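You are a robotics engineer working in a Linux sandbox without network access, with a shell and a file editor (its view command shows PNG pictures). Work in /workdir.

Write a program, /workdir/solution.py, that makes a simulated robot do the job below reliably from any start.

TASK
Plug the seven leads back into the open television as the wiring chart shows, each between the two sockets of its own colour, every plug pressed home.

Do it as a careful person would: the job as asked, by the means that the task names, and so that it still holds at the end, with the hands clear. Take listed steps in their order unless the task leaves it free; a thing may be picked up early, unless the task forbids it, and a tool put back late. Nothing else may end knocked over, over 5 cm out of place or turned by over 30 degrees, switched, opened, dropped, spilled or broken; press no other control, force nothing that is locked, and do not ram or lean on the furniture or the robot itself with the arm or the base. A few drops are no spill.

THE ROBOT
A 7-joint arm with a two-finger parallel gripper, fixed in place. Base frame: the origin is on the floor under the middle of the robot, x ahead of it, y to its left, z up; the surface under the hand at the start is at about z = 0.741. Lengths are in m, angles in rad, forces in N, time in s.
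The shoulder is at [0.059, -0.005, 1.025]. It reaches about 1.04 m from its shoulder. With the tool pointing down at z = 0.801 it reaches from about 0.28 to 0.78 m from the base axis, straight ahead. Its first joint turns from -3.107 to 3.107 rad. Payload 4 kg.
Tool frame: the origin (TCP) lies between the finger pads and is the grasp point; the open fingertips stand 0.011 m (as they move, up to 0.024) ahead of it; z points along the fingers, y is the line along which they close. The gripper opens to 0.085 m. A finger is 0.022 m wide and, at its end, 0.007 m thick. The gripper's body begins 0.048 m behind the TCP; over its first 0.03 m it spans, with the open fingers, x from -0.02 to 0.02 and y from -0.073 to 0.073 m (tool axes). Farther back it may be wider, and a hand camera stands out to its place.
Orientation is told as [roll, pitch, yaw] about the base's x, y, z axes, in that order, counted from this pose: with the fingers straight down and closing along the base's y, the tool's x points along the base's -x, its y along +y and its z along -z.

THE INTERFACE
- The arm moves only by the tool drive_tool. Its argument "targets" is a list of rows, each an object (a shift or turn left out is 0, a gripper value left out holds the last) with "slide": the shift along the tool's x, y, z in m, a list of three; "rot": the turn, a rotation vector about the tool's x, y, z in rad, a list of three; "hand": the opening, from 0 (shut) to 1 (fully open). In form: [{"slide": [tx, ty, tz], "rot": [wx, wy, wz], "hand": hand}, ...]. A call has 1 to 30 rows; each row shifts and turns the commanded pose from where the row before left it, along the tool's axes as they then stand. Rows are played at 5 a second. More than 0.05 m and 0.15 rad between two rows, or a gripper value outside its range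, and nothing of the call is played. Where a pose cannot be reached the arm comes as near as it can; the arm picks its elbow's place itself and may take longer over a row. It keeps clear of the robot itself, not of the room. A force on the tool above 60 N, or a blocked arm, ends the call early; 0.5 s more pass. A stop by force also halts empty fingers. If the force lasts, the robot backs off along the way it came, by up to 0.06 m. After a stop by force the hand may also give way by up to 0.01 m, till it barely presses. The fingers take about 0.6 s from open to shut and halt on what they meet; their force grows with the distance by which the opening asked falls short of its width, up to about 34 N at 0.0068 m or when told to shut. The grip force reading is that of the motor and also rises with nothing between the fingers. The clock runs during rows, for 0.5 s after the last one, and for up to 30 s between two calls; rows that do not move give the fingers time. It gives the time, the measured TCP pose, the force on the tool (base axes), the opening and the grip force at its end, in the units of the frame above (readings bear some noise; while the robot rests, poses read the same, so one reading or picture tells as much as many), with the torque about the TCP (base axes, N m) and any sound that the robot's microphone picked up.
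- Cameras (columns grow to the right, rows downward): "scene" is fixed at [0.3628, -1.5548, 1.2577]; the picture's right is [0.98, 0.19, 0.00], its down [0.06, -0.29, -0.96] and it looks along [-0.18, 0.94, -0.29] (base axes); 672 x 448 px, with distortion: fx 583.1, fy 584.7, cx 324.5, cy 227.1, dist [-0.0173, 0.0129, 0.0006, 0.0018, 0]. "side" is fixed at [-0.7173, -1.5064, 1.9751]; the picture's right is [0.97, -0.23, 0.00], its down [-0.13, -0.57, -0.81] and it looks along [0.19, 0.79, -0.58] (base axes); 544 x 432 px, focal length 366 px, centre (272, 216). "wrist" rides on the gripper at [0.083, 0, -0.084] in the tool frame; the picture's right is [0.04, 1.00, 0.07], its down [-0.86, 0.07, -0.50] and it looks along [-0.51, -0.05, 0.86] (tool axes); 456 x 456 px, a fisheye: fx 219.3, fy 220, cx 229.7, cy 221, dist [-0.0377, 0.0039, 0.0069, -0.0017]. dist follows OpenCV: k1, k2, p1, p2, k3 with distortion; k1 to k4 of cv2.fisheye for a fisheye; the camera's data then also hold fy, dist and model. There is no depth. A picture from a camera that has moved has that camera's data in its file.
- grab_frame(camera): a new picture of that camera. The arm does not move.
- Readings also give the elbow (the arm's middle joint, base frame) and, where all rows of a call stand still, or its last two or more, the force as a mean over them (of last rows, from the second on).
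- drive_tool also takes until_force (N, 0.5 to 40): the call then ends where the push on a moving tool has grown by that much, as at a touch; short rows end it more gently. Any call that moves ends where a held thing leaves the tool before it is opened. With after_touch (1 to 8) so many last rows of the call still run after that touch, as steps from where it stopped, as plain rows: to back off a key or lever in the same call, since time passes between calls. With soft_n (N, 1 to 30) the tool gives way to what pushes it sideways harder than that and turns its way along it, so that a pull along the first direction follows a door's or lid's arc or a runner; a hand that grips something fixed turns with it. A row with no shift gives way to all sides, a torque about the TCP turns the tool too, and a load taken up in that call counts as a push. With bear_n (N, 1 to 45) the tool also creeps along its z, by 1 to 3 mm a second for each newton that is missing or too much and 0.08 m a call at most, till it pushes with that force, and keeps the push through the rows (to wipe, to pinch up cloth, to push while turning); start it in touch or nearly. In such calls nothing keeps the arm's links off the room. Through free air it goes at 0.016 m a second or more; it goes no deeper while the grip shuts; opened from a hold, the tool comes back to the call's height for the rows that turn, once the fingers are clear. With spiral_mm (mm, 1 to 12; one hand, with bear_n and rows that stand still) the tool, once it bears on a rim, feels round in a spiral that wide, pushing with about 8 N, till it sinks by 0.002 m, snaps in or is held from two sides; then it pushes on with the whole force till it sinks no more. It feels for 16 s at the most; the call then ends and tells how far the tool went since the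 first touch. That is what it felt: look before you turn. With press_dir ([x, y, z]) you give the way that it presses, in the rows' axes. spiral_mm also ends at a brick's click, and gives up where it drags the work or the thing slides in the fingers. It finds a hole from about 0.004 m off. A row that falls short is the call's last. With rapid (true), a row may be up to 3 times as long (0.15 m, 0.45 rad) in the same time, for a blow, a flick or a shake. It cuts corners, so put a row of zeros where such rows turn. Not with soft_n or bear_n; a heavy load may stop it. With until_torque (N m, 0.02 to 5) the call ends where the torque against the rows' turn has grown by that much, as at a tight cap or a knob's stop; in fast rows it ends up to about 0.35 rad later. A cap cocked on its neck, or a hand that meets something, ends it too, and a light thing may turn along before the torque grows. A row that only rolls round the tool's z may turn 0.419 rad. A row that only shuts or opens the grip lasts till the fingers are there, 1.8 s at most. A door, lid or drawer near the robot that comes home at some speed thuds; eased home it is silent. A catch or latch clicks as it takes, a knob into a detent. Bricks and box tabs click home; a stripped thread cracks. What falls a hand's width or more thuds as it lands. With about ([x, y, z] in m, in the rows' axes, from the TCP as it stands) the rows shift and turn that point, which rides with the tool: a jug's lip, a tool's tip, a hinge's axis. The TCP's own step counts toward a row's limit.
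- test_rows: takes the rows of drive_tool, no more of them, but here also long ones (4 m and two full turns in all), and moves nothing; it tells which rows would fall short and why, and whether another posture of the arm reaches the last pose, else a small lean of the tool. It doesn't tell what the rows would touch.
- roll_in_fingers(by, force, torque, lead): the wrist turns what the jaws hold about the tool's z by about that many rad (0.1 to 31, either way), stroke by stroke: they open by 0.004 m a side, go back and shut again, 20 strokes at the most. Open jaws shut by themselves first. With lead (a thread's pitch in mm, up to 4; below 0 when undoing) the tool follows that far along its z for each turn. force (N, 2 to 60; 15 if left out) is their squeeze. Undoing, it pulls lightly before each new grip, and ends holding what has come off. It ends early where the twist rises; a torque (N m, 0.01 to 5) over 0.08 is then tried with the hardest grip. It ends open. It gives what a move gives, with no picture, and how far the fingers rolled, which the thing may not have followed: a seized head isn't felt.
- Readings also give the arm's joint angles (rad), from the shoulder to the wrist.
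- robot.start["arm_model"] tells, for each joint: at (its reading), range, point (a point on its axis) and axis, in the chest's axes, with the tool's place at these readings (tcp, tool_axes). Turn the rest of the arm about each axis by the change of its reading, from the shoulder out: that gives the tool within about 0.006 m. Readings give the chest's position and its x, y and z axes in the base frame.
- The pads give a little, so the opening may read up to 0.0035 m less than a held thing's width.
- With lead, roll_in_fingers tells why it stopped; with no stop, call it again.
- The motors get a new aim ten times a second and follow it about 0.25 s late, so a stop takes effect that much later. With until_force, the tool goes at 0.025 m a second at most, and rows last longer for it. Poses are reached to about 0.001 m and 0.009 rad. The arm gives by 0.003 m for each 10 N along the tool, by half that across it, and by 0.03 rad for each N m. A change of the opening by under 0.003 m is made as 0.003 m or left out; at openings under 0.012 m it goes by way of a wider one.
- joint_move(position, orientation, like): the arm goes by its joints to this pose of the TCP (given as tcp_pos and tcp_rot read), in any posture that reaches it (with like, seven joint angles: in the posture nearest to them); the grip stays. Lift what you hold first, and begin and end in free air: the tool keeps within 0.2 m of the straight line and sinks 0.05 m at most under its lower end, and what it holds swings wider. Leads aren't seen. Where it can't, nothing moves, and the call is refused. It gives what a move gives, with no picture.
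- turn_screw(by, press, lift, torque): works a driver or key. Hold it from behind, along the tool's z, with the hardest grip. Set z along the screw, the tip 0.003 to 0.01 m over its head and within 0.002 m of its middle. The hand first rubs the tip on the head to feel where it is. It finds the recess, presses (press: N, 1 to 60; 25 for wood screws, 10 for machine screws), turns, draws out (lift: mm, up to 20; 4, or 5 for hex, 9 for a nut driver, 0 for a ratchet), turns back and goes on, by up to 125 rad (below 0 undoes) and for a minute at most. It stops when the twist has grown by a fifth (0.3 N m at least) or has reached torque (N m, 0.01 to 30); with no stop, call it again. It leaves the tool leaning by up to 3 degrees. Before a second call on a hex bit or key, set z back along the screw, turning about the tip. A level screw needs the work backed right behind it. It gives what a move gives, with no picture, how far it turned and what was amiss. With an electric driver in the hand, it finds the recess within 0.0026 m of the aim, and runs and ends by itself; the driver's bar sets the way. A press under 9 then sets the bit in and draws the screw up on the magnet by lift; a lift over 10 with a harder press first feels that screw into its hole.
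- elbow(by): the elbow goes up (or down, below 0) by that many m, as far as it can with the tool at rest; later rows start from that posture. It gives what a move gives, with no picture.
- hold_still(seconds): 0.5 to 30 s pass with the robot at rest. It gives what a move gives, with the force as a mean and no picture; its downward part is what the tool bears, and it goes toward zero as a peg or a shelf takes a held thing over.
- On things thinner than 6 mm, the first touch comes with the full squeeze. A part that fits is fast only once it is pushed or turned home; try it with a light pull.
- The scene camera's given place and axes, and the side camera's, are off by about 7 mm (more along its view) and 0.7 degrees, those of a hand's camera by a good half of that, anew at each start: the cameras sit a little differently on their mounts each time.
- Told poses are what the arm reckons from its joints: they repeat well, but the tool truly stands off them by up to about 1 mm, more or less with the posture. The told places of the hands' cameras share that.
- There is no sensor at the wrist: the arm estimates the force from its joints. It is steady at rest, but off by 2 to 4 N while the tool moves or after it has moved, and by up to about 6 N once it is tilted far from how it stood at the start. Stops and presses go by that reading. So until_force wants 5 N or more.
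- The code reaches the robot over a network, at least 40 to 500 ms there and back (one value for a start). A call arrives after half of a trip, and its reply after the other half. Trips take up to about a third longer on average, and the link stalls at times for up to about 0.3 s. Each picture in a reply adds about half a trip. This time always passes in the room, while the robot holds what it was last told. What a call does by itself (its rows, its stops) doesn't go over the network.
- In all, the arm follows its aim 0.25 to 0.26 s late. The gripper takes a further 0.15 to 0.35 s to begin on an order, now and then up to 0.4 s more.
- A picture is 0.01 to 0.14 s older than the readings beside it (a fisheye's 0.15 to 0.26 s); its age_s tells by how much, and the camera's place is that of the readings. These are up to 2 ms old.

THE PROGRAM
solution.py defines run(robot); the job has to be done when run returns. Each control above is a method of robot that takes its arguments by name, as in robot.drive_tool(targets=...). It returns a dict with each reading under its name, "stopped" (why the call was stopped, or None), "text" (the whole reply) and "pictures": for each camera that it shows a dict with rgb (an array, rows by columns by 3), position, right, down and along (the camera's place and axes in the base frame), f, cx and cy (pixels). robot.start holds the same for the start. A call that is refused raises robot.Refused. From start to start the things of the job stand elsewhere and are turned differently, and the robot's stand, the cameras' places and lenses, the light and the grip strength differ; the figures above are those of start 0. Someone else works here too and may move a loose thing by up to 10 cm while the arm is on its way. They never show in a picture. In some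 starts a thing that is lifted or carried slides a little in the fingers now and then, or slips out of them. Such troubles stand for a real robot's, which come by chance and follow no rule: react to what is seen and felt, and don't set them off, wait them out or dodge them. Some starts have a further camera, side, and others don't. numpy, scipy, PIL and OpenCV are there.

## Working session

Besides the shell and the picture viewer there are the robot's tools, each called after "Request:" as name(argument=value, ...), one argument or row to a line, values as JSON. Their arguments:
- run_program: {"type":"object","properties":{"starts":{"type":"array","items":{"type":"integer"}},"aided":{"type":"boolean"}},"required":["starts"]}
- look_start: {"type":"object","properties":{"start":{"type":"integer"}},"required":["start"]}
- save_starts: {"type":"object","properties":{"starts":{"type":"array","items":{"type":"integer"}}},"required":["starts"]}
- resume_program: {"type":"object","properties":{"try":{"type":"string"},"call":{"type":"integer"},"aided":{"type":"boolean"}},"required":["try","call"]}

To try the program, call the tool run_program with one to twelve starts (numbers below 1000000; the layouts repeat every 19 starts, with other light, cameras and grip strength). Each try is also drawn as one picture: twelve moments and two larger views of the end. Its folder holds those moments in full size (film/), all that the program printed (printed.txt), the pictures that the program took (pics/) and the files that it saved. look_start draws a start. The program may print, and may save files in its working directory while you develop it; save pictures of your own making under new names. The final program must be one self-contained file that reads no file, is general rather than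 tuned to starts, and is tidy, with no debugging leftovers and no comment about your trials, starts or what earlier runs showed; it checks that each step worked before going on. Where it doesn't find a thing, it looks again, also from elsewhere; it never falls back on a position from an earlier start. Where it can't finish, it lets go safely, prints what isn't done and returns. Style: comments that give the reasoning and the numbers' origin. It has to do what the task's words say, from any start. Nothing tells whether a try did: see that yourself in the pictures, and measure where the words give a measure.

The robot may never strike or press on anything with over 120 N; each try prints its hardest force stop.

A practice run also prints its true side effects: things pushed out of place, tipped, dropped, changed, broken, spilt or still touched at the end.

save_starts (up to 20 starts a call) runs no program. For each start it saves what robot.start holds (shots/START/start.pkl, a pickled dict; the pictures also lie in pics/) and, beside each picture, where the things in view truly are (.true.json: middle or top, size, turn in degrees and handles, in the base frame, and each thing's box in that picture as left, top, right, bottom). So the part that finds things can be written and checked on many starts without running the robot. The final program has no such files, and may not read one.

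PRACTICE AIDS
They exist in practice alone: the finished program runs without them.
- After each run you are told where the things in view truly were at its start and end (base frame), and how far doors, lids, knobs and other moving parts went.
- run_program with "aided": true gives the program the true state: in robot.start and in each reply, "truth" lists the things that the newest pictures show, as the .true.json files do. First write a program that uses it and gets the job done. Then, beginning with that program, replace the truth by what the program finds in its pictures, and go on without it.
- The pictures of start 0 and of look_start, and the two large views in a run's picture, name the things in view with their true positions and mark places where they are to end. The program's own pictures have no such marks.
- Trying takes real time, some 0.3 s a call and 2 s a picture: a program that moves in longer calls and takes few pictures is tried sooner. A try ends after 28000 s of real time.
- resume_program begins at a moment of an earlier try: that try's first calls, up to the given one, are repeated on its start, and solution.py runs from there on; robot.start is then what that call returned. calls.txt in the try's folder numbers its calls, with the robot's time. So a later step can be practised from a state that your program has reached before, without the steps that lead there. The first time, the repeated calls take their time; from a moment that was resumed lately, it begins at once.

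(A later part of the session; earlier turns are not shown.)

```bash
cd /workdir; cat src/p4_arm.py src/p5_plan.py
```

```text
# ---------------------------------------------------------------------------
# The arm
# ---------------------------------------------------------------------------

class Setback(Exception):
    """A step did not work out."""


def in_steps(path, shift, angle):
    """The poses after the first along a path, at most a shift and an angle apart."""
    steps = []
    for a, b in zip(path, path[1:]):
        distance, turned = a.gap(b)
        n = int(np.ceil(max(distance / shift, turned / angle, 1e-6)))
        steps += [a.toward(b, (i + 1) / n) for i in range(n)]
    return steps


def as_rows(poses):
    steps = [a.inverse() * b for a, b in zip(poses, poses[1:])]
    return [{'slide': step.p.tolist(), 'rot': rotvec(step.R).tolist()} for step in steps]


class Kinematics:
    """The told arm model, worked for many postures at once."""

    def __init__(self, start):
        model = start['arm_model']
        chest = Pose(start['chest position'], np.array(start['chest axes']).T)
        self.at = np.array(model['at'])
        self.low, self.high = np.array(model['range']).T
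        self.points = chest.out(model['point'])
        self.axes = unit(np.array(model['axis']) @ chest.R.T)
        self.tool = Pose(start['tcp_pos'], tool_axes(start['tcp_rot']))
        self.skew = np.cross(np.eye(3), self.axes[:, None])

    def forward(self, q):
        """Tool place and axes, and a point on each joint's axis with its direction."""
        angle = (q - self.at)[..., None, None]
        spins = np.eye(3) + np.sin(angle) * self.skew + (1 - np.cos(angle)) * (self.skew @ self.skew)
        R, point = np.tile(np.eye(3), (len(q), 1, 1)), np.tile(self.points[0], (len(q), 1))
        points, axes = [], []
        for j, link in enumerate(np.diff(np.vstack([self.points, self.tool.p]), axis=0)):
            points.append(point)
            axes.append(R @ self.axes[j])
            R = R @ spins[:, j]
            point = point + R @ link
        return point, R @ self.tool.R, np.stack(points, 1), np.stack(axes, 1)

    def step(self, q, pose):
        """One least-motion step toward a pose; also how far off it was before (m)."""
        p, R, points, axes = self.forward(q)
        lever = 0.3         # the hand's length, to weigh turns against shifts
        error = np.hstack([pose.p - p, lever * rotvec(pose.R @ R.transpose(0, 2, 1))])
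        J = np.concatenate([np.cross(axes, p[:, None] - points), lever * axes], -1)
        dq = (J @ np.linalg.solve(J.transpose(0, 2, 1) @ J + 1e-5 * np.eye(6), error[..., None]))
        dq = dq[..., 0] / np.maximum(np.abs(dq).max(1) / 0.5, 1)
        return q + dq, np.linalg.norm(error, axis=1)

    def postures(self, pose):
        """A spread of postures that reach a pose."""
        q = np.random.default_rng(0).uniform(self.low, self.high, (60, 7)) * 0.8
        q[:, 0], q[:, 1] = azimuth(pose.p) + 0.5 * q[:, 0], 0.6 * np.abs(q[:, 1])
        for _ in range(25):
            q, off = self.step(q, pose)
            q = np.clip(q, self.low + 0.05, self.high - 0.05)
        return q[off < MM]

    def margins(self, q, path, room):
        """For each starting posture, the least room (rad) that is left along a path.

        The arm follows rows by least joint motion, so where it ends up can be foreseen, except
        close to a straight wrist. Below 0 the path fails. 1 cm off an obstacle counts 0.1 rad.
        """
        margin = np.full(len(q), 0.5)
        for pose in in_steps(path, 0.03, 0.1):
            if not (margin > 0).any():
                break
            before, (q, _) = q, self.step(q, pose)
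            points = self.forward(q)[2]
            margin = np.min([margin, (q - self.low).min(1), (self.high - q).min(1),
                             0.5 - np.abs(q - before).max(1), 0.1 + 0.5 * np.abs(q[:, 5]),
                             q[:, 3] - 0.25, 10 * room.arm_clearance(points, pose)], 0)
        return margin


class Arm:
    """Moves the robot and keeps its last readings."""

    def __init__(self, robot):
        self.robot, self.state = robot, robot.start
        self.kinematics = Kinematics(robot.start)
        self.mount = np.zeros(6)

    @property
    def pose(self):
        return Pose(self.state['tcp_pos'], tool_axes(self.state['tcp_rot']))

    @property
    def joints(self):
        return np.array(self.state['joint angles'])

    @property
    def opening(self):
        return self.state['grip_width']

    @property
    def force(self):
        return np.array(self.state['ft_force'])

    def drive(self, rows, **options):
        """Plays rows; False if something stopped them."""
        self.state = self.robot.drive_tool(targets=rows, **options)
        return not self.state['stopped']

    def follow(self, path, pace=1.0, guard=None):
        """Goes through poses in straight lines; False if stopped, as by 'guard' newtons more."""
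        steps = in_steps([self.pose] + path, 0.045 * pace, 0.14 * pace)
        rows = as_rows([self.pose] + steps)
        options = {'until_force': guard} if guard else {}
        if not all(self.drive(rows[i:i + 30], **options) for i in range(0, len(rows), 30)):
            return False
        # A row out of reach falls short without a word.
        distance, angle = self.pose.gap(path[-1])
        return distance < 0.015 and angle < 0.06

    def settle(self, pose):
        """Takes out the millimetre that a move leaves over."""
        for _ in range(2):
            if self.pose.gap(pose)[0] > 0.4 * MM:
                self.follow([pose])

    def grip(self, opening):
        self.drive([{'hand': min(opening / 0.085, 1.0)}, {}])

    def look(self):
        # A fisheye picture is up to 0.26 s old, so the hand has to stand that long first.
        self.drive([{}])
        picture = self.robot.grab_frame(camera='wrist')['pictures']['wrist']
        return View(picture, self.pose, self.opening, self.mount)

    def margin_from_here(self, path, room):
        return self.kinematics.margins(self.joints[None], [self.pose] + path, room)[0]

    def best_posture(self, path, room):
        """(margin, posture) for starting a path from above; a near posture is preferred."""
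        above = room.above(path[0])
        q = self.kinematics.postures(above)
        if not len(q):
            return -1.0, None
        margins = self.kinematics.margins(q, [above] + path, room)
        best = np.argmax(np.minimum(margins, 0.35) * (1 - 0.08 * np.abs(q - self.joints).max(1)))
        return margins[best], q[best]

    def get_ready(self, path, room):
        """Takes the empty hand to a path's start, in a posture that can follow all of it."""
        way = room.way(self.pose, path[0])
        margin = self.margin_from_here(way + path, room) if room.passable([self.pose] + way) else -1
        if margin < 0.15:
            better, posture = self.best_posture(path, room)
            DBG('   posture', margin, better, posture)
            if better > max(margin + 0.05, 0):
                above = room.above(path[0])
                self.rise(room)
                try:
                    self.state = self.robot.joint_move(
                        position=above.p.tolist(), orientation=tool_rpy(above.R).tolist(),
                        like=posture.tolist())
                except self.robot.Refused as refusal:
                    DBG('   refused', refusal)
                way = room.way(self.pose, path[0])
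                margin = self.margin_from_here(way + path, room)
        return margin > 0 and room.passable([self.pose] + way) and self.follow(way)

    def rise(self, room):
        """Goes straight up to travelling height, or as far as the joints allow."""
        for share in (1, 0.7, 0.4):
            up = self.pose.toward(room.above(self.pose), share)
            if self.margin_from_here([up], room) > 0:
                return self.pose.gap(up)[0] < 0.01 or self.follow([up])
        return False


# ---------------------------------------------------------------------------
# Planning
# ---------------------------------------------------------------------------

# A finished lead arches about 0.11 m over its sockets (a 0.22 m cord across 0.1 m).
ARCH_HEIGHT = 0.11
TRAVEL_HEIGHT = 0.17
# Under a plug held tip down, the cord loops out behind the hand and the free tip hangs here.
HANG_BACK, HANG_DOWN = 0.057, 0.183
# With one plug seated, the springy cord lays the other's tip about this far from the socket.
DRAPE_REACH = 0.215
# The tip waits this far over a slot before it is pressed in.
HOVER = 5 * MM
# The open pads stand this much farther apart than the plug is wide.
SLACK = 0.016


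class Room:
    """What the hand and arm have to keep off: bench, television, chart, plugs and cords."""

    CELL, HALF = 2 * MM, np.array([0.5, 0.8])

    def __init__(self, tv, chart):
        self.tv, self.chart = tv, chart
        self.bare = np.float32(ground_height(plane_grid(*self.HALF, self.CELL)))
        self.hull = np.vstack([box_surface(*box, 0.03) for box in hand_boxes(0.04)])
        self.furnish([], [], [])

    def furnish(self, seated, loose, finished):
        """Sets the sockets that hold plugs, the loose plugs, and the socket pairs now joined."""
        heights = self.bare.copy()
        plugs = [self.tv.inverse() * plug for plug in loose]
        # A seated plug stands 20 mm high; its boot and the stiff end of the cord add 10.
        plugs += [Pose(SOCKETS[k] + 0.02 * UP, turn((0, np.pi / 2, 0))) for k in seated]
        for plug in plugs:
            corners = plug.out(CORNERS * BODY_HALF)
            outline = cv2.convexHull(np.round(self._cells(corners)).astype(np.int32))
            cv2.fillConvexPoly(heights, outline, float(corners[:, 2].max()))
        self.heights = cv2.dilate(np.maximum(heights, self.bare), np.ones((3, 3)))
        share = np.linspace(0, np.pi, 13)[:, None]
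        self.arches = np.vstack([np.zeros((0, 3))] + [
            self.tv.out(SOCKETS[a] + (SOCKETS[b] - SOCKETS[a]) * (1 - np.cos(share)) / 2
                        + UP * (0.03 + (ARCH_HEIGHT - 0.03) * np.sin(share))) for a, b in finished])

    def _cells(self, local):
        return ((local[..., :2] + self.HALF) / self.CELL)[..., ::-1]

    def air_under(self, points):
        local = self.tv.into(points)
        j, i = np.moveaxis(np.round(self._cells(local)).astype(int), -1, 0)
        return local[..., 2] - self.heights[np.clip(i, 0, self.heights.shape[0] - 1),
                                            np.clip(j, 0, self.heights.shape[1] - 1)]

    def off_chart(self, points):
        """Distance to the wedge that the chart and its stand make, or to the wall behind it."""
        local = self.chart.into(points)
        behind = (points - self.chart.p) @ unit(self.chart.R[:, 0] * (1, 1, 0)) - 0.2
        wedge = np.max([local[..., 2], np.abs(local[..., 1]) - CHART_HALF_WIDTH,
                        local[..., 0] - CHART_HEIGHT, behind], 0)
        return np.minimum(wedge, 0.42 - self.tv.into(points)[..., 0])

    def arm_clearance(self, joints, tool):
        """For each posture, how far the links from elbow to hand (5 cm radius) keep off things."""
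        elbow, wrist, flange = joints[:, 3], joints[:, 5], tool.out((0, 0, -0.2))
        points = np.stack([elbow + s * (wrist - elbow) for s in (0, 0.25, 0.5, 0.75, 1)]
                          + [(wrist + flange) / 2], 1)
        return np.minimum(self.air_under(points), self.off_chart(points)).min(1) - 0.06

    def hand_clearance(self, tool, opening):
        """How far the pads, and the rest of the hand, keep off things."""
        pads, rest = (tool.out(points) for points in hand_points(round(opening, 3)))
        return (self.air_under(pads).min(),
                min(self.air_under(rest).min(), self.off_chart(tool.out(self.hull)).min() - 0.008))

    def passable(self, path):
        """Whether the hand stays off the chart all along a path."""
        points = np.array([pose.out(self.hull) for pose in in_steps(path, 0.03, 0.2)])
        return self.off_chart(points).min() > 0.01

    def brushing(self, path):
        """The share of an arch by which the hand presses into finished leads along a path."""
        boxes = hand_boxes(0.03) + np.array([-0.008, 0.008])[:, None]
        touched = np.zeros(len(self.arches), bool)
        for pose in in_steps(path, 0.02, 0.2):
            local = pose.into(self.arches)[:, None]
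            touched |= ((local > boxes[:, 0]) & (local < boxes[:, 1])).all(-1).any(-1)
        return touched.sum() / 13

    def off_arches(self, a, b):
        """Seen from above, how far the line from a to b passes from the finished leads."""
        line = a + np.linspace(0, 1, 30)[:, None, None] * (b - a)
        return np.linalg.norm((line - self.arches)[..., :2], axis=-1).min(initial=1.0)

    def above(self, pose):
        lowest = self.tv.into(pose.out(self.hull))[:, 2].min()
        return pose.shifted(max(TRAVEL_HEIGHT - lowest, 0) * UP)

    def way(self, a, b):
        """From a to b: straight where that is well clear of everything, else over the top."""
        points = np.array([pose.out(self.hull) for pose in in_steps([a, b], 0.03, 0.2)])
        distance, angle = a.gap(b)
        if distance < 0.2 and angle < 0.8 and self.air_under(points).min() > 0.02 \
                and not self.brushing([a, b]):
            return [b]
        return [self.above(a), self.above(b), b]


@functools.lru_cache(maxsize=None)
def hand_points(opening):
    boxes = hand_boxes(opening)
    return (np.vstack([box_surface(*box, 0.004) for box in boxes[:2]]),
            np.vstack([box_surface(*box, 0.01) for box in boxes[2:]]))


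class Grasp:
    """The hand's pose for taking a plug, and how the plug then lies in the hand."""

    def __init__(self, tool, plug, closing, slant, cost):
        self.tool, self.plug, self.closing, self.slant, self.cost = tool, plug, closing, slant, cost
        self.width = 2 * BODY_HALF[closing]
        self.held = squared_up(tool.inverse() * plug, closing)


def squared_up(held, closing):
    """A plug's pose in the tool frame once the pads have centred it and turned it flat."""
    across = held.R[:, closing] * np.sign(held.R[1, closing])
    axis = np.cross(across, (0, 1, 0))
    return Pose(held.p * (1, 0, 1), turn(unit(axis) * np.arccos(min(across[1], 1))) @ held.R)


def grasps(plug, room):
    """The ways to take a plug from behind, one for each pair of its faces, the best first.

    The hand slants against the plug's axis: enough to keep its back off the ground now, and
    as little as may be, since it leans by as much, camera downward, over the socket.
    """
    along, found = plug.R[:, 0], []
    level = unit(UP - along[2] * along)
    for closing, side in itertools.product((1, 2), (1, -1)):
        face = side * plug.R[:, 3 - closing]
        roll = np.arctan2(np.cross(face, level) @ along, face @ level)
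        if abs(roll) > np.radians(60) and along[2] > -0.8:
            continue
        width, options = 2 * BODY_HALF[closing], []
        # The closing pads turn a plug flat from some way off, so the hand need not roll fully.
        for slant, share, rise in itertools.product(range(15, 50, 3), (0, 0.35, 0.7, 1), range(1, 9)):
            skew = np.degrees(abs(share * roll))
            cost = (slant / 30) ** 3 + (skew / 14) ** 2 + (rise / 5) ** 3
            if skew < 40:
                options.append((cost, np.radians(slant), share * roll, rise * MM))
        for cost, slant, skew, rise in sorted(options):
            up = turn(skew * along) @ face
            z = np.cos(slant) * along - np.sin(slant) * up
            x = np.sin(slant) * along + np.cos(slant) * up
            # The leading corner of a pad (11 mm from its middle) stays 2 mm short of the
            # body's front, which comes to rest on the socket.
            end = plug.p + (BODY_HALF[0] - 0.002 - 0.011 * np.sin(slant)) * along + rise * up
            tool = Pose(end - fingertip(width) * z, np.array([x, np.cross(z, x), z]).T)
            pads, rest = room.hand_clearance(tool, width + SLACK)
            if pads > 0.5 * MM and rest > 0.007 and room.hand_clearance(tool, width)[0] > 0.5 * MM:
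                found.append(Grasp(tool, plug, closing, slant, cost))
                break
    return sorted(found, key=lambda grasp: grasp.cost)


def seat(tv, socket, flip):
    """A plug's pose when it is home; it fits either way round."""
    R = turn(flip * np.pi * UP) @ turn((0, np.pi / 2, 0))
    return tv * Pose(SOCKETS[socket] + BODY_HALF[0] * UP, R)


def hand_yaw(R):
    return azimuth(R[:, 1])


def hand_pitched(R, elevation):
    """The hand with level pads and the same yaw, pointing down by an angle, camera ahead."""
    y = unit(R[:, 1] * (1, 1, 0))
    z = np.cos(elevation) * np.cross(UP, y) - np.sin(elevation) * UP
    return np.array([np.cross(y, z), y, z]).T


def yaw_turns(R1, R2):
    """The turns about the vertical from one hand to another: the short way and the long."""
    short = wrap(hand_yaw(R2) - hand_yaw(R1))
    return [short] + ([short - np.copysign(2 * np.pi, short)] if abs(short) > 2 else [])


def drapes(sockets, room):
    """(cost, first socket, landing place): where the free plug can come to lie, best first.

    A plug laid out along its slot's direction lies square on its side, as the cord is then
    not twisted. It needs even ground, and the second socket should lie on that side too.
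    """
    tv, found = room.tv, []
    patch = plane_grid(0.03, 0.03, 0.005).reshape(-1, 3) + (DRAPE_REACH - 0.015, 0, 0)
    for (first, second), side, veer in itertools.product(
            (sockets, sockets[::-1]), (1, -1), np.radians(range(-30, 31, 6))):
        way = Pose(SOCKETS[first], turn((side * np.pi / 2 + veer) * UP))
        local = way.out(patch)
        air = room.air_under(tv.out(local))
        landing = tv.out(way.out((DRAPE_REACH, 0, -np.median(air[patch[:, 0] >= DRAPE_REACH]))))
        swing = abs(wrap(azimuth(SOCKETS[second] - SOCKETS[first]) - azimuth(way.R[:, 0])))
        cost = (veer / 0.25) ** 2 + 0.5 * swing + 2.0 * (air.max() < 0.03)
        cost += 6 * np.mean(air < air.max() - 0.005) + 1.0 * (np.ptp(air) > 0.005)
        # The bench may end 2 cm in front of the television.
        cost += 150 * max(-0.125 - local[:, 0].min(), 0)
        cost += 100 * max(0.05 - room.off_chart(tv.out(local)).min(), 0)
        cost += 100 * max(0.04 - room.off_arches(tv.out(SOCKETS[first]), landing), 0)
        found.append((cost, first, landing))
    return sorted(found, key=lambda drape: drape[0])


def first_route(start, held, home, room, trail, landing, yaw_turn, elevation):
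    """The hand's way with a lead's first plug: (lift, swing over, lay the lead down and hover)."""
    tv, end = room.tv, home * held.inverse()

    def holding(place, R):
        return Pose(place - R @ held.p, R)

    def at_height(place, height):
        return place + (height - tv.into(place)[2]) * UP

    # Rising toward the lead's other end peels it off the bench instead of dragging it about.
    plug, R = (start * held).p, hand_pitched(start.R, elevation)
    top = at_height(plug + 0.45 * (trail - plug), HANG_DOWN + 0.03)
    lift = [start.shifted(0.02 * UP), holding(top, R)]
    lean = unit(-end.R[:, 2] * (1, 1, 0))
    touch = landing + HANG_BACK * lean + HANG_DOWN * UP
    height = HANG_DOWN + 0.03 + ARCH_HEIGHT * (room.off_arches(top, landing) < 0.07)
    swing = [holding(at_height(top + s * (touch - top), height), turn(s * yaw_turn * UP) @ R)
             for s in (0, 0.33, 0.67, 1)]
    swing.append(holding(touch + 0.015 * UP, end.R))
    # An arc about the landing place keeps the cord stretched, so the free plug tips over along it.
    over = home.p + (TIP_LENGTH + 0.025) * UP
    a, b = touch - landing, over - landing
    lay = [holding(landing + unit(a + s * (b - a)) * np.interp(s, (0, 1), np.linalg.norm([a, b], axis=1)),
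                   end.R) for s in np.linspace(0, 1, 5)]
    return lift, swing, lay


def second_route(start, held, home, room, anchor, yaw_turn, orbit):
    """The hand's way with the second plug, on its cord round the first, which is at 'anchor'."""
    end = home * held.inverse()
    plug, over = (start * held).p - anchor, home.p + (TIP_LENGTH + 0.025) * UP - anchor
    radii = [np.linalg.norm(plug[:2]), np.linalg.norm(over[:2])]
    upright = Pose(start.p, turn(-yaw_turn * UP) @ end.R)
    route = []
    for s in np.linspace(0.125, 1, 8):
        radius = np.interp(s, (0, 0.3, 0.6, 0.9), (radii[0], 0.12, 0.11 - 0.015 * abs(orbit), radii[1]))
        height = np.interp(s, (0, 0.25, 0.875, 1), (plug[2] + 0.025, 0.075, 0.075, over[2]))
        progress = np.interp(s, (0.15, 0.875), (0, 1))
        R = turn(progress * yaw_turn * UP) @ start.toward(upright, min(s / 0.875, 1)).R
        place = anchor + radius * heading(azimuth(plug) + progress * orbit) + height * UP
        route.append(Pose(place - R @ held.p, R))
    return [start.shifted(0.025 * UP)], [], route
```

```bash
cd /workdir; cat src/p6_job.py; cat src/wrap.py; cat build.py; cat d.py; cat lg.sh
```

```text
# ---------------------------------------------------------------------------
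# The job
# ---------------------------------------------------------------------------

# Socket tops over the floor, to a centimetre: the told bench height and the television's.
NOMINAL_HEIGHT = 0.741 - BENCH_Z
# Every joint mid-range: hand down, camera on its far side.
NEUTRAL = [0.0, 0.2, 0.0, 1.5, 0.0, 1.2, 0.0]
# Below this score a fit is not taken for a plug.
PLUG_SCORE = 0.55


def viewpoint(target, distance, yaw, pitch):
    """The hand's pose that has a target a little above the picture's middle, clear of the pads."""
    R = tool_axes((0, pitch, yaw))
    return Pose(target - R @ (np.array([0.083, 0, -0.084]) + distance * np.array([-0.2, 0, 0.98])), R)


Plan = collections.namedtuple('Plan', 'cost grasp socket flip route path')


class Lead:
    def __init__(self, name, sockets, paint):
        self.name, self.sockets, self.paint = name, sockets, paint
        self.seated = []        # the sockets that hold its plugs
        self.loose = []         # the poses of its other plugs, as far as they are known


class Job:
    def __init__(self, robot):
        self.robot, self.arm = robot, Arm(robot)
        self.room, self.leads, self.lookouts = None, [], []

    # Looking

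    def look(self):
        view = self.arm.look()
        view.blank_chart(self.room.chart)
        return view

    def look_from(self, poses):
        return [self.look() for pose in poses if self.arm.get_ready([pose], self.room)]

    def survey(self):
        """Finds the television, the chart and the leads, and calibrates the camera on the way."""
        arm, start = self.arm, self.robot.start
        views = [View(start['pictures']['wrist'], arm.pose, arm.opening, arm.mount)]
        high, R = NOMINAL_HEIGHT + 0.28, tool_axes((0, 0.2, np.pi))
        arm.follow([arm.pose.shifted(max(high - arm.pose.p[2], 0) * UP)])
        arm.grip(0.034)
        arm.state = self.robot.joint_move(position=[0.44, -0.08, high],
                                          orientation=tool_rpy(R).tolist(), like=NEUTRAL)
        for x, y in ((0.46, -0.08), (0.46, 0.1), (0.46, -0.26), (0.36, 0.3), (0.36, -0.45)):
            arm.follow([Pose((x, y, high), R)])
            views.append(arm.look())
            tv = find_tv(views, NOMINAL_HEIGHT)
            if tv is not None:
                break
        else:
            raise Setback('the television is not to be seen')
        # Until the chart is found, it is taken to stand right behind the television.
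        self.room = Room(tv, tv * Pose((0.15, 0, BENCH_Z), turn((0, -CHART_SLOPE, 0))))
        yaw, near = azimuth(tv.p), []
        for y, distance, quarters, pitch in (
                (0, 0.33, 2, 0.3), (-0.1, 0.27, 3, 0.4), (0.1, 0.27, 3, -0.1), (0.1, 0.27, 2, 0.6),
                (-0.1, 0.27, 2, 0.6), (-0.1, 0.27, 1, -0.1), (0.1, 0.27, 1, 0.4)):
            pose = viewpoint(tv.out((0, y, 0)), distance, yaw + quarters * np.pi / 2, pitch)
            if arm.get_ready([self.room.above(pose)], self.room):
                near.append(arm.look())
        fit = calibrate(near, tv)
        if fit is None:
            raise Setback('the sockets are not to be made out')
        tv, arm.mount = fit
        wiring = socket_colours(near, tv)
        self.room = Room(tv, find_chart(views + near, tv, wiring) or self.room.chart)
        tints = {name: colour for name, (_, colour) in wiring.items()}
        bench = bench_tint(near, tv)
        self.leads = [Lead(name, pair, Paint(name, tints, bench)) for name, (pair, _) in wiring.items()]
        # From the middle outward, so that no lead has to be laid out across a finished one.
        self.leads.sort(key=lambda lead: abs(SOCKETS[lead.sockets, 1].mean()))
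        self.lookouts = [(view, tv) for view in near]
        DBGS('scene', tv=tv, chart=self.room.chart, mount=arm.mount, wiring=wiring, bench=bench)
        for view in near:
            view.blank_chart(self.room.chart)
        views = near + self.bench_views()
        for lead in self.leads:
            self.spot(lead, views)

    def bench_views(self):
        tv = self.room.tv
        places = [tv.out((x, y, BENCH_Z))
                  for x, y in ((0.15, 0.36), (-0.08, 0.36), (-0.08, -0.34), (0.15, -0.34))]
        return self.look_from([self.room.above(viewpoint(place, 0.3, azimuth(place) + np.pi, 0.35))
                               for place in places])

    def plugs_in(self, views, lead, around, reach):
        """(score, pose) of the lead's loose plugs that the views show, the best first."""
        tv = self.room.tv
        sockets = tv.out(SOCKETS[lead.sockets] + 0.008 * UP)
        places = plug_candidates(views, lead.paint, tv, around, reach, sockets)
        found = []
        for place in places[:8]:
            score, plug = fit_plug(views, lead.paint, tv, place)
            DBG('   fit', lead.name, score, tv.into(plug.p) * 1e3, DBGypr(tv.inverse() * plug))
            others = list(sockets) + [other.p for _, other in found]
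            if score > PLUG_SCORE and np.linalg.norm(others - plug.p, axis=1).min() > 0.012:
                found.append((score, plug))
            if sum(score > 0.8 for score, _ in found) >= 2 - len(lead.seated):
                break
        return sorted(found, key=lambda f: -f[0])[:2 - len(lead.seated)]

    def spot(self, lead, views):
        found = self.plugs_in(views, lead, self.room.tv.out((0.08, 0, 0)), (0.35, 0.65))
        lead.loose = [self.at_rest(lead, plug) for _, plug in found]

    def at_rest(self, lead, plug):
        """Evens out the noise of a fit: a free lead's plug lies flat, and any plug lies on something."""
        local = self.room.tv.inverse() * plug
        if not lead.seated and abs(local.R[2, 2]) > np.cos(0.3):
            local = Pose(local.p, turn(azimuth(local.R[:, 0]) * UP))
        hull = local.out(np.vstack([CORNERS * BODY_HALF, TIP_MIDDLE + CORNERS * lead.paint.tip_half]))
        air = (hull[:, 2] - ground_height(hull)).min()
        return self.room.tv * local.shifted(-air * UP * (abs(air) < 3 * MM))

    def follow_tv(self):
        """Checks from above that the television, which lies loose, is where it was."""
        before, tv_before = self.lookouts[0]
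        for _ in range(3):
            views = self.look_from([self.room.tv * tv_before.inverse() * before.tool])
            shift = views and tv_shift(before, tv_before, views[0], self.room.tv)
            DBG('   tv shift', shift and shift.p * 1e3, shift and rotvec(shift.R)[2])
            if not shift or np.abs(shift.out(SOCKETS) - SOCKETS).max() < 0.7 * MM:
                break
            self.room.tv = self.room.tv * shift

    # Planning

    def furnish(self, target=None):
        self.room.furnish([k for lead in self.leads for k in lead.seated],
                          [plug for lead in self.leads for plug in lead.loose if plug is not target],
                          [lead.sockets for lead in self.leads if len(lead.seated) == 2])

    def options(self, lead, plug):
        """(cost, grasp, socket, flip, route maker) for all ways to bring this plug to a socket."""
        room, tv = self.room, self.room.tv
        self.furnish(plug)
        ways = grasps(plug, room)
        if lead.seated:
            socket, = set(lead.sockets) - set(lead.seated)
            anchor = tv.out(SOCKETS[lead.seated[0]])
            short = wrap(azimuth(tv.out(SOCKETS[socket]) - anchor) - azimuth(plug.p - anchor))
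            orbits = [short] + [short - np.copysign(2 * np.pi, short)] * int(abs(short) > 2.5)
            for grasp, flip, orbit in itertools.product(ways, (0, 1), orbits):
                for yaw in yaw_turns(grasp.tool.R, (seat(tv, socket, flip) * grasp.held.inverse()).R):
                    # An arch swung round by an angle is twisted by twice that, less the plug's turn.
                    cost = grasp.cost + 0.2 * abs(yaw) + (abs(2 * orbit - yaw) / 4) ** 2
                    yield cost, grasp, socket, flip, functools.partial(
                        second_route, room=room, anchor=anchor, yaw_turn=yaw, orbit=orbit)
            return
        others = [other.p for other in lead.loose if other is not plug]
        trail = others[0] if others else plug.out((-CORD_LENGTH, 0, 0))
        loose, lead.loose = lead.loose, []
        self.furnish()
        lead.loose, layings = loose, drapes(lead.sockets, room)
        for grasp, flip, socket in itertools.product(ways, (0, 1), lead.sockets):
            cost, _, landing = next(laying for laying in layings if laying[1] == socket)
            end = seat(tv, socket, flip) * grasp.held.inverse()
            for yaw, elevation in itertools.product(yaw_turns(grasp.tool.R, end.R), (1.6, 1.15, 1.9)):
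                yield (cost + grasp.cost + 0.2 * abs(yaw) + 0.1 * abs(elevation - 1.6), grasp, socket,
                       flip, functools.partial(first_route, room=room, trail=trail, landing=landing,
                                               yaw_turn=yaw, elevation=elevation))

    def plan(self, lead, plugs):
        """The best option that the hand has room for and the arm can follow."""
        room, best = self.room, None
        options = [option for plug in plugs for option in self.options(lead, plug)]
        for cost, grasp, socket, flip, route in sorted(options, key=lambda option: option[0]):
            if best and cost > best.cost:
                break
            home = seat(room.tv, socket, flip)
            end = home * grasp.held.inverse()
            path = [grasp.tool.shifted(0.08 * UP), grasp.tool]
            path += sum(route(grasp.tool, grasp.held, home), []) + [end]
            if room.hand_clearance(end, grasp.width + 0.01)[1] < 0.003 or not room.passable(path):
                continue
            cost += 2 * room.brushing(path)
            if best and cost > best.cost:
                continue
            margin, _ = self.arm.best_posture(path, room)
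            cost += 15 * max(0.2 - margin, 0)
            if margin > 0.02 and (best is None or cost < best.cost):
                best = Plan(cost, grasp, socket, flip, route, path)
                DBG('    option', cost, 'margin', margin, 'brush', room.brushing(path))
        if best is None:
            raise Setback('no way to its socket' if options else 'no room to take its plug')
        DBG('   plan', best.cost, 'plug', room.tv.into(best.grasp.plug.p) * 1e3, 'socket', SOCKETS[best.socket, :2] * 1e3, 'closing', best.grasp.closing, 'slant', np.degrees(best.grasp.slant), 'gcost', best.grasp.cost, 'lean', -best.path[-1].R[:, 2] @ room.tv.R, {k: np.round(room.tv.into(v) if np.ndim(v) else v, 3).tolist() for k, v in best.route.keywords.items() if k not in ('room', 'trail', 'anchor')})
        return best

    # Handling

    def inspect(self, lead, plug, hover):
        """Looks at a plug from three sides close by, since it may have been moved."""
        side = unit(hover.R[:, 1] * (1, 1, 0))
        ahead, R = np.cross(UP, side), hand_pitched(hover.R, np.arcsin(-hover.R[2, 2]))
        poses = []
        for shift in (0.09 * side + 0.04 * ahead, -0.09 * side + 0.04 * ahead, 0.02 * UP - 0.05 * ahead):
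            pose = Pose(hover.p + shift, R)
            while self.room.air_under(pose.out(self.room.hull)).min() < 0.03 \
                    or self.room.brushing([pose, pose]):
                pose = pose.shifted(0.01 * UP)
            poses.append(pose)
        views = self.look_from(poses)
        found = self.plugs_in(views, lead, plug.p, (0.1, 0.1)) if views else []
        DBGS('inspect', name=lead.name, n=len(views), guess=plug, found=found, seated=list(lead.seated))
        lead.loose.remove(plug)
        if not found:
            lead.loose = []
            raise Setback('its plug is not where it was expected')
        plug = self.at_rest(lead, min(found, key=lambda f: f[1].gap(plug)[0])[1])
        lead.loose.append(plug)
        return plug

    def take(self, lead, plan):
        """Lowers the open hand round a plug and closes it. Returns the plug's pose in the hand."""
        arm, room, grasp = self.arm, self.room, plan.grasp
        self.furnish(grasp.plug)
        lead.loose.remove(grasp.plug)
        arm.grip(grasp.width + SLACK)
        # The hand's back may press on the cord and shift the plug, so it is watched on the way.
        heights = [0.03, 0.012, 0]
        for _ in range(6):
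            arm.follow([grasp.tool.shifted(heights[0] * UP)], 0.5, None if heights[0] > 0.02 else 10)
            view = self.look()
            score, plug = fit_plug([view], lead.paint, room.tv, grasp.plug.p, grasp.plug)
            moved = np.linalg.norm(np.cross(plug.p - grasp.plug.p, unit(plug.p - view.camera.p)))
            DBG('   near', heights[0], score, 'moved', moved * 1e3, (plug.p - grasp.plug.p) * 1e3, DBGypr(room.tv.inverse() * plug), arm.state['stopped'], DBGT(lead.name, plug))
            DBGS('near', name=lead.name, guess=grasp.plug, plug=plug, h=heights[0], seated=list(lead.seated))
            if score < 0.3:
                raise Setback('its plug went out of sight')
            if moved > 2 * MM:
                ways = [way for way in grasps(self.at_rest(lead, plug), room)
                        if way.tool.gap(grasp.tool)[1] < 0.9]
                if not ways:
                    raise Setback('its plug slid out of reach')
                grasp = ways[0]
                if not heights[0] and moved > 5 * MM:
                    arm.follow([arm.pose.shifted(0.012 * UP)])
                    heights = [0.012, 0]
                if moved > 5 * MM or not heights[0]:
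                    continue
            heights = heights[1:]
            if not heights:
                break
        tool = arm.pose
        arm.grip(0)
        DBG('   width', arm.opening, 'wanted', grasp.width, arm.force)
        closing = 1 if arm.opening > 0.015 else 2
        if abs(arm.opening - 2 * BODY_HALF[closing]) > 1.5 * MM:
            DBGS('badgrip', name=lead.name, view=self.look() and 0)
            raise Setback('the pads did not close flat on its plug')
        return self.check_held(lead, squared_up(tool.inverse() * grasp.plug, closing))

    def check_held(self, lead, held):
        """The plug's pose in the hand, looked at anew, as it may have slid."""
        closing = int(np.argmax(np.abs(held.R[1])))
        if abs(self.arm.opening - 2 * BODY_HALF[closing]) > 2.5 * MM:
            raise Setback('its plug slipped out of the fingers')
        score, seen = fit_held(self.arm.look(), lead.paint, held, closing)
        DBG('   held', score, held.into(seen.p) * 1e3, np.degrees(rotvec(held.R.T @ seen.R)), DBGT(lead.name, self.arm.pose * seen))
        DBGS('held', name=lead.name, guess=held, seen=seen, closing=closing)
        return squared_up(seen, closing) if score > 0.3 and held.gap(seen)[0] > 1.5 * MM else held

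    def carry(self, lead, plan, held):
        arm = self.arm
        home = seat(self.room.tv, plan.socket, plan.flip)
        if (home * held.inverse()).gap(plan.path[-1])[1] > 0.6:
            raise Setback('its plug rolled over in the fingers')
        lift, swing, lay = plan.route(arm.pose, held, home)
        for path, guard in ((lift, 15), (swing, None), (lay, 15)):
            if path and not arm.follow(path, 0.4, guard):
                DBG('   carry stop', arm.state['stopped'], arm.force, arm.opening, arm.joints)
                raise Setback('the lead was held back or lost on the way')
        return self.check_held(lead, held)

    def press_home(self, lead, plan, held):
        """Presses the held plug into its socket until it snaps in."""
        arm, down = self.arm, -self.room.tv.R[:, 2]
        end = seat(self.room.tv, plan.socket, plan.flip) * held.inverse()
        for force in (24, 32, 42):
            hover = end.shifted(-(TIP_LENGTH + HOVER) * down)
            arm.follow([hover], 0.3)
            arm.settle(hover)
            DBG('   hover', (arm.pose.p - hover.p) * 1e3, arm.force)
            arm.follow([end.shifted(0.003 * down)], 0.04, 7)
            snapped = 'snap' in str(arm.state.get('heard'))
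            DBG('   touch', (arm.pose.p - end.p) @ self.room.tv.R * 1e3, arm.force, snapped)
            if not snapped:
                arm.drive([{}] * 5, bear_n=force, spiral_mm=4, press_dir=(arm.pose.R.T @ down).tolist())
                snapped = 'snap' in str(arm.state.get('heard'))
                DBG('   spiral', (arm.pose.p - end.p) @ self.room.tv.R * 1e3, arm.force, snapped, arm.state['stopped'], arm.state.get('the tool went since the first touch'), arm.opening)
            if snapped:
                return
            arm.follow([arm.pose.shifted(-0.025 * down)], 0.3, 10)
            held = self.check_held(lead, held)
            end = seat(self.room.tv, plan.socket, plan.flip) * held.inverse()
        raise Setback('its plug did not snap in')

    def let_go(self):
        """Opens the fingers and draws the hand straight up, out of the cords."""
        self.arm.grip(max(self.arm.opening, 0.012) + 0.01)
        free = self.arm.follow([self.arm.pose.shifted(0.1 * UP)], 0.5, 8)
        DBG('   withdrew', free, self.arm.state['stopped'], self.arm.force)

    def plug_one(self, lead):
        """Takes one loose plug of a lead to its socket."""
        self.furnish()
        self.follow_tv()
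        if not lead.loose:
            self.spot(lead, self.look_from([self.room.tv * tv.inverse() * view.tool
                                            for view, tv in self.lookouts[:5]]) + self.bench_views())
        if not lead.loose:
            raise Setback('its plug is not to be seen')
        plan = self.plan(lead, lead.loose)
        self.arm.get_ready(plan.path, self.room)
        plan = self.plan(lead, [self.inspect(lead, plan.grasp.plug, plan.path[0])])
        if not self.arm.get_ready(plan.path, self.room):
            raise Setback('the arm did not get over its plug')
        held = self.take(lead, plan)
        lead.loose = []
        held = self.carry(lead, plan, held)
        self.press_home(lead, plan, held)
        lead.seated.append(plan.socket)
        self.let_go()
        if len(lead.seated) == 1:
            landing = plan.route.keywords['landing']
            out = unit((landing - self.room.tv.out(SOCKETS[plan.socket])) * (1, 1, 0))
            R = turn(azimuth(out) * UP) @ turn((0, 0.3, 0)) @ turn((np.pi / 2, 0, 0))
            lead.loose = [Pose(landing - 0.018 * out + 0.012 * UP, R)]

    def wire(self):
        for lead in self.leads:
            for _ in range(4):
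                if len(lead.seated) == 2:
                    break
                DBG('==', lead.name, len(lead.seated), 't', self.arm.state['time_s'], DBGN())
                try:
                    self.plug_one(lead)
                except Setback as setback:
                    print(f'{lead.name} lead: {setback}')
                    lead.loose = []
                    self.let_go()
        self.follow_tv()


def run(robot):
    job = Job(robot)
    job.survey()
    job.wire()
    print('seated', {lead.name: len(lead.seated) for lead in job.leads})

import pickle, time, traceback
_LOG = {'pics': [], 'events': [], 'calls': []}
_LAST = {}
def _plain(x):
    if isinstance(x, Pose): return ('Pose', x.p, x.R)
    if isinstance(x, (list, tuple)): return [_plain(y) for y in x]
    if isinstance(x, dict): return {k: _plain(v) for k, v in x.items()}
    return x
def DBGS(tag, **k):
    _LOG['events'].append(dict(tag=tag, pic=len(_LOG['pics']) - 1, call=len(_LOG['calls']), **_plain(k)))
def DBGN():
    return f"pic {len(_LOG['pics'])} call {len(_LOG['calls'])} real {time.time() - _LAST['t0']:.0f} cpu {time.process_time():.0f}"
def DBGypr(P):
    a = Rotation.from_matrix(P.R).as_euler('ZYX', degrees=True); a[2] = (a[2] + 45) % 180 - 45
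    return np.round(a).astype(int)
def DBGT(name, pose):
    T = [t for t in _LAST.get('truth') or [] if t['name'] == name + ' plug']
    if not T: return ''
    c = pose.out((0.004, 0, 0)); t = min(T, key=lambda t: np.linalg.norm(t['centre'] - c))
    return f"TRUE-est {np.round((t['centre'] - c) @ pose.R * 1e3, 1)} tilt {t.get('tilt')}"
class _Spy:
    def __init__(s, r):
        s.r = r; s.start = r.start; s.Refused = r.Refused; s.state = r.start
    def __getattr__(s, n):
        def f(**k):
            _LOG['calls'].append([n, {a: (len(b) if a == 'targets' else b) for a, b in k.items()}])
            out = getattr(s.r, n)(**k)
            if 'tcp_pos' in out: s.state = out
            _LOG['calls'][-1].append({a: b for a, b in out.items() if a not in ('pictures', 'truth', 'text', 'chest axes', 'chest position')})
            if n == 'grab_frame':
                _LAST['truth'] = out.get('truth')
                _LOG['pics'].append(dict(pictures={c: {a: b for a, b in p.items() if a != 'rgb'} for c, p in out['pictures'].items()}, call=len(_LOG['calls']), truth=out.get('truth'), state={a: s.state[a] for a in ('tcp_pos', 'tcp_rot', 'grip_width', 'joint angles', 'time_s')}))
            return out
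        return f
_run = run
def run(robot):
    _LAST['t0'] = time.time()
    _LOG['start'] = {k: v for k, v in robot.start.items() if k != 'pictures'}
    try:
        _run(_Spy(robot))
    except Exception:
        print(traceback.format_exc())
    print('END', DBGN())
    pickle.dump(_LOG, open('log.pkl', 'wb'))
    print(' ' * 2500 + '.')
"""build.py dev|final [wrapper]: joins src/p*.py into core.py (with DBG) and solution.py"""
import sys,glob,re,ast
src=''.join(open(f).read() for f in sorted(glob.glob('/workdir/src/p*.py')))
DBG='''
def DBG(*a):
    with np.printoptions(precision=2,suppress=True,linewidth=200):
        print(*[round(float(x),4 if abs(x)<0.1 else 2) if isinstance(x,(float,np.floating)) else x for x in a])
'''
open('/workdir/core.py','w').write(src+DBG+open('/workdir/src/wrap.py').read())
if len(sys.argv)>1 and sys.argv[1]=='dev':
    open('/workdir/solution.py','w').write(src+DBG+''.join(open('/workdir/src/'+w).read() for w in ['wrap.py']+sys.argv[2:]))
if len(sys.argv)>1 and sys.argv[1]=='final':
    kill=set()
    for n in ast.walk(ast.parse(src)):
        if isinstance(n,ast.Expr) and isinstance(n.value,ast.Call) and getattr(n.value.func,'id','').startswith('DBG'):
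            kill|=set(range(n.lineno-1,n.end_lineno))
    out=''.join(l for i,l in enumerate(src.splitlines(True)) if i not in kill)
    ast.parse(out); open('/workdir/solution.py','w').write(out.rstrip()+'\n')
from core import *
import pickle,sys,time,os
from mont import mont
np.set_printoptions(precision=4,suppress=True,linewidth=200)
def loadv(run,m=np.zeros(6)):
    L=pickle.load(open(run+'/log.pkl','rb')); vs=[]
    for d in L:
        if 'wrist' not in d['pictures']: vs.append(None); continue
        v=View(d['pictures']['wrist'],Pose(d['state']['tcp_pos'],tool_axes(d['state']['tcp_rot'])),d['state']['grip_width'],m); v.truth=d.get('truth'); vs.append(v)
    return vs
def u8(a): return np.clip(a,0,255).astype(np.uint8).copy()
def overlay(v,pose,paint,half=55,sc=1.5,place=None):
    c=CloseUp(v,pose.p if place is None else place,paint); im=cv2.resize(u8(c.sharp[100-half:100+half,100-half:100+half,:3]),None,fx=sc,fy=sc,interpolation=cv2.INTER_CUBIC)
    for mid,h in ((0,BODY_HALF),(TIP_MIDDLE,paint.tip_half)):
        q=(c.project(pose.p[None],pose.R[None],mid+CORNERS*h)[0]-(100-half)+0.5)*sc-0.5
        eye=pose.into(c.eye)-mid; vis=((eye[FACE_AXES]*FACE_SIDES-h[FACE_AXES])>0).any(1)
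        for (i,j),w in zip(EDGES,vis):
            if w: cv2.line(im,(q[i]*16).astype(int),(q[j]*16).astype(int),(255,0,255),1,cv2.LINE_AA,4)
    return im
def ypr(P):
    a=Rotation.from_matrix(P.R).as_euler('ZYX',degrees=True); a[2]=(a[2]+45)%180-45; return np.round(a,1)
def scene(s):
    p,R,m,cp,cR,col=pickle.load(open('v/scenes.pkl','rb'))[s]; vs=loadv(f'runs/007_start{s}',m); tv=Pose(p,R)
    for v in vs: v.blank_chart(Pose(cp,cR))
    b=bench_tint(vs,tv); P={n:Paint(n,{k:c[1] for k,c in col.items()},b) for n in COLOURS}
    return tv,m,Pose(cp,cR),col,P,vs
import glob
def unp(x):
    if isinstance(x,(tuple,list)) and len(x)==3 and isinstance(x[0],str) and x[0]=='Pose': return Pose(x[1],x[2])
    if isinstance(x,(list,tuple)): return [unp(y) for y in x]
    if isinstance(x,dict): return {k:unp(v) for k,v in x.items()}
    return x
class Run:
    def __init__(s,name):
        s.name=name; s.dir='runs/'+name; s.L=pickle.load(open(s.dir+'/log.pkl','rb')); s.ev=[unp(e) for e in s.L['events']]
        s.files=sorted(glob.glob(s.dir+'/pics/*_wrist.png'),key=lambda f:int(os.path.basename(f).split('_')[0]))[1:]
        e=s.ev[0]; s.tv,s.chart,s.mount,s.wiring,s.bench=e['tv'],e['chart'],e['mount'],e['wiring'],e['bench']; s.P={}
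    def paint(s,n):
        if n not in s.P: s.P[n]=Paint(n,{k:c[1] for k,c in s.wiring.items()},s.bench)
        return s.P[n]
    def rgb(s,i): return cv2.imread(s.files[i])[...,::-1]
    def view(s,i):
        d=s.L['pics'][i]; v=View(dict(d['pictures']['wrist'],rgb=s.rgb(i)),Pose(d['state']['tcp_pos'],tool_axes(d['state']['tcp_rot'])),d['state']['grip_width'],s.mount)
        v.truth=d['truth']; return v
    def truth(s,i,name,pose):
        T=[t for t in s.L['pics'][i]['truth'] or [] if t['name']==name+' plug']
        return min(T,key=lambda t:np.linalg.norm(t['centre']-pose.p)) if T else None
    def events(s,tag): return [e for e in s.ev if e['tag']==tag]
def lab(im,t):
    im=u8(im); cv2.putText(im,t,(2,12),cv2.FONT_HERSHEY_SIMPLEX,0.45,(255,255,255),1,cv2.LINE_AA); return im
#!/bin/bash
# lg.sh run [filter-out regex]
grep -v -E "${2:-^    option|^   posture|^   fit|^cal|tv score|hover}|^ *\.$" runs/$1/printed.txt | tr -s ' ' | sed 's/\[ /[/g; s/ \]/]/g' | cut -c1-${W:-210}
```

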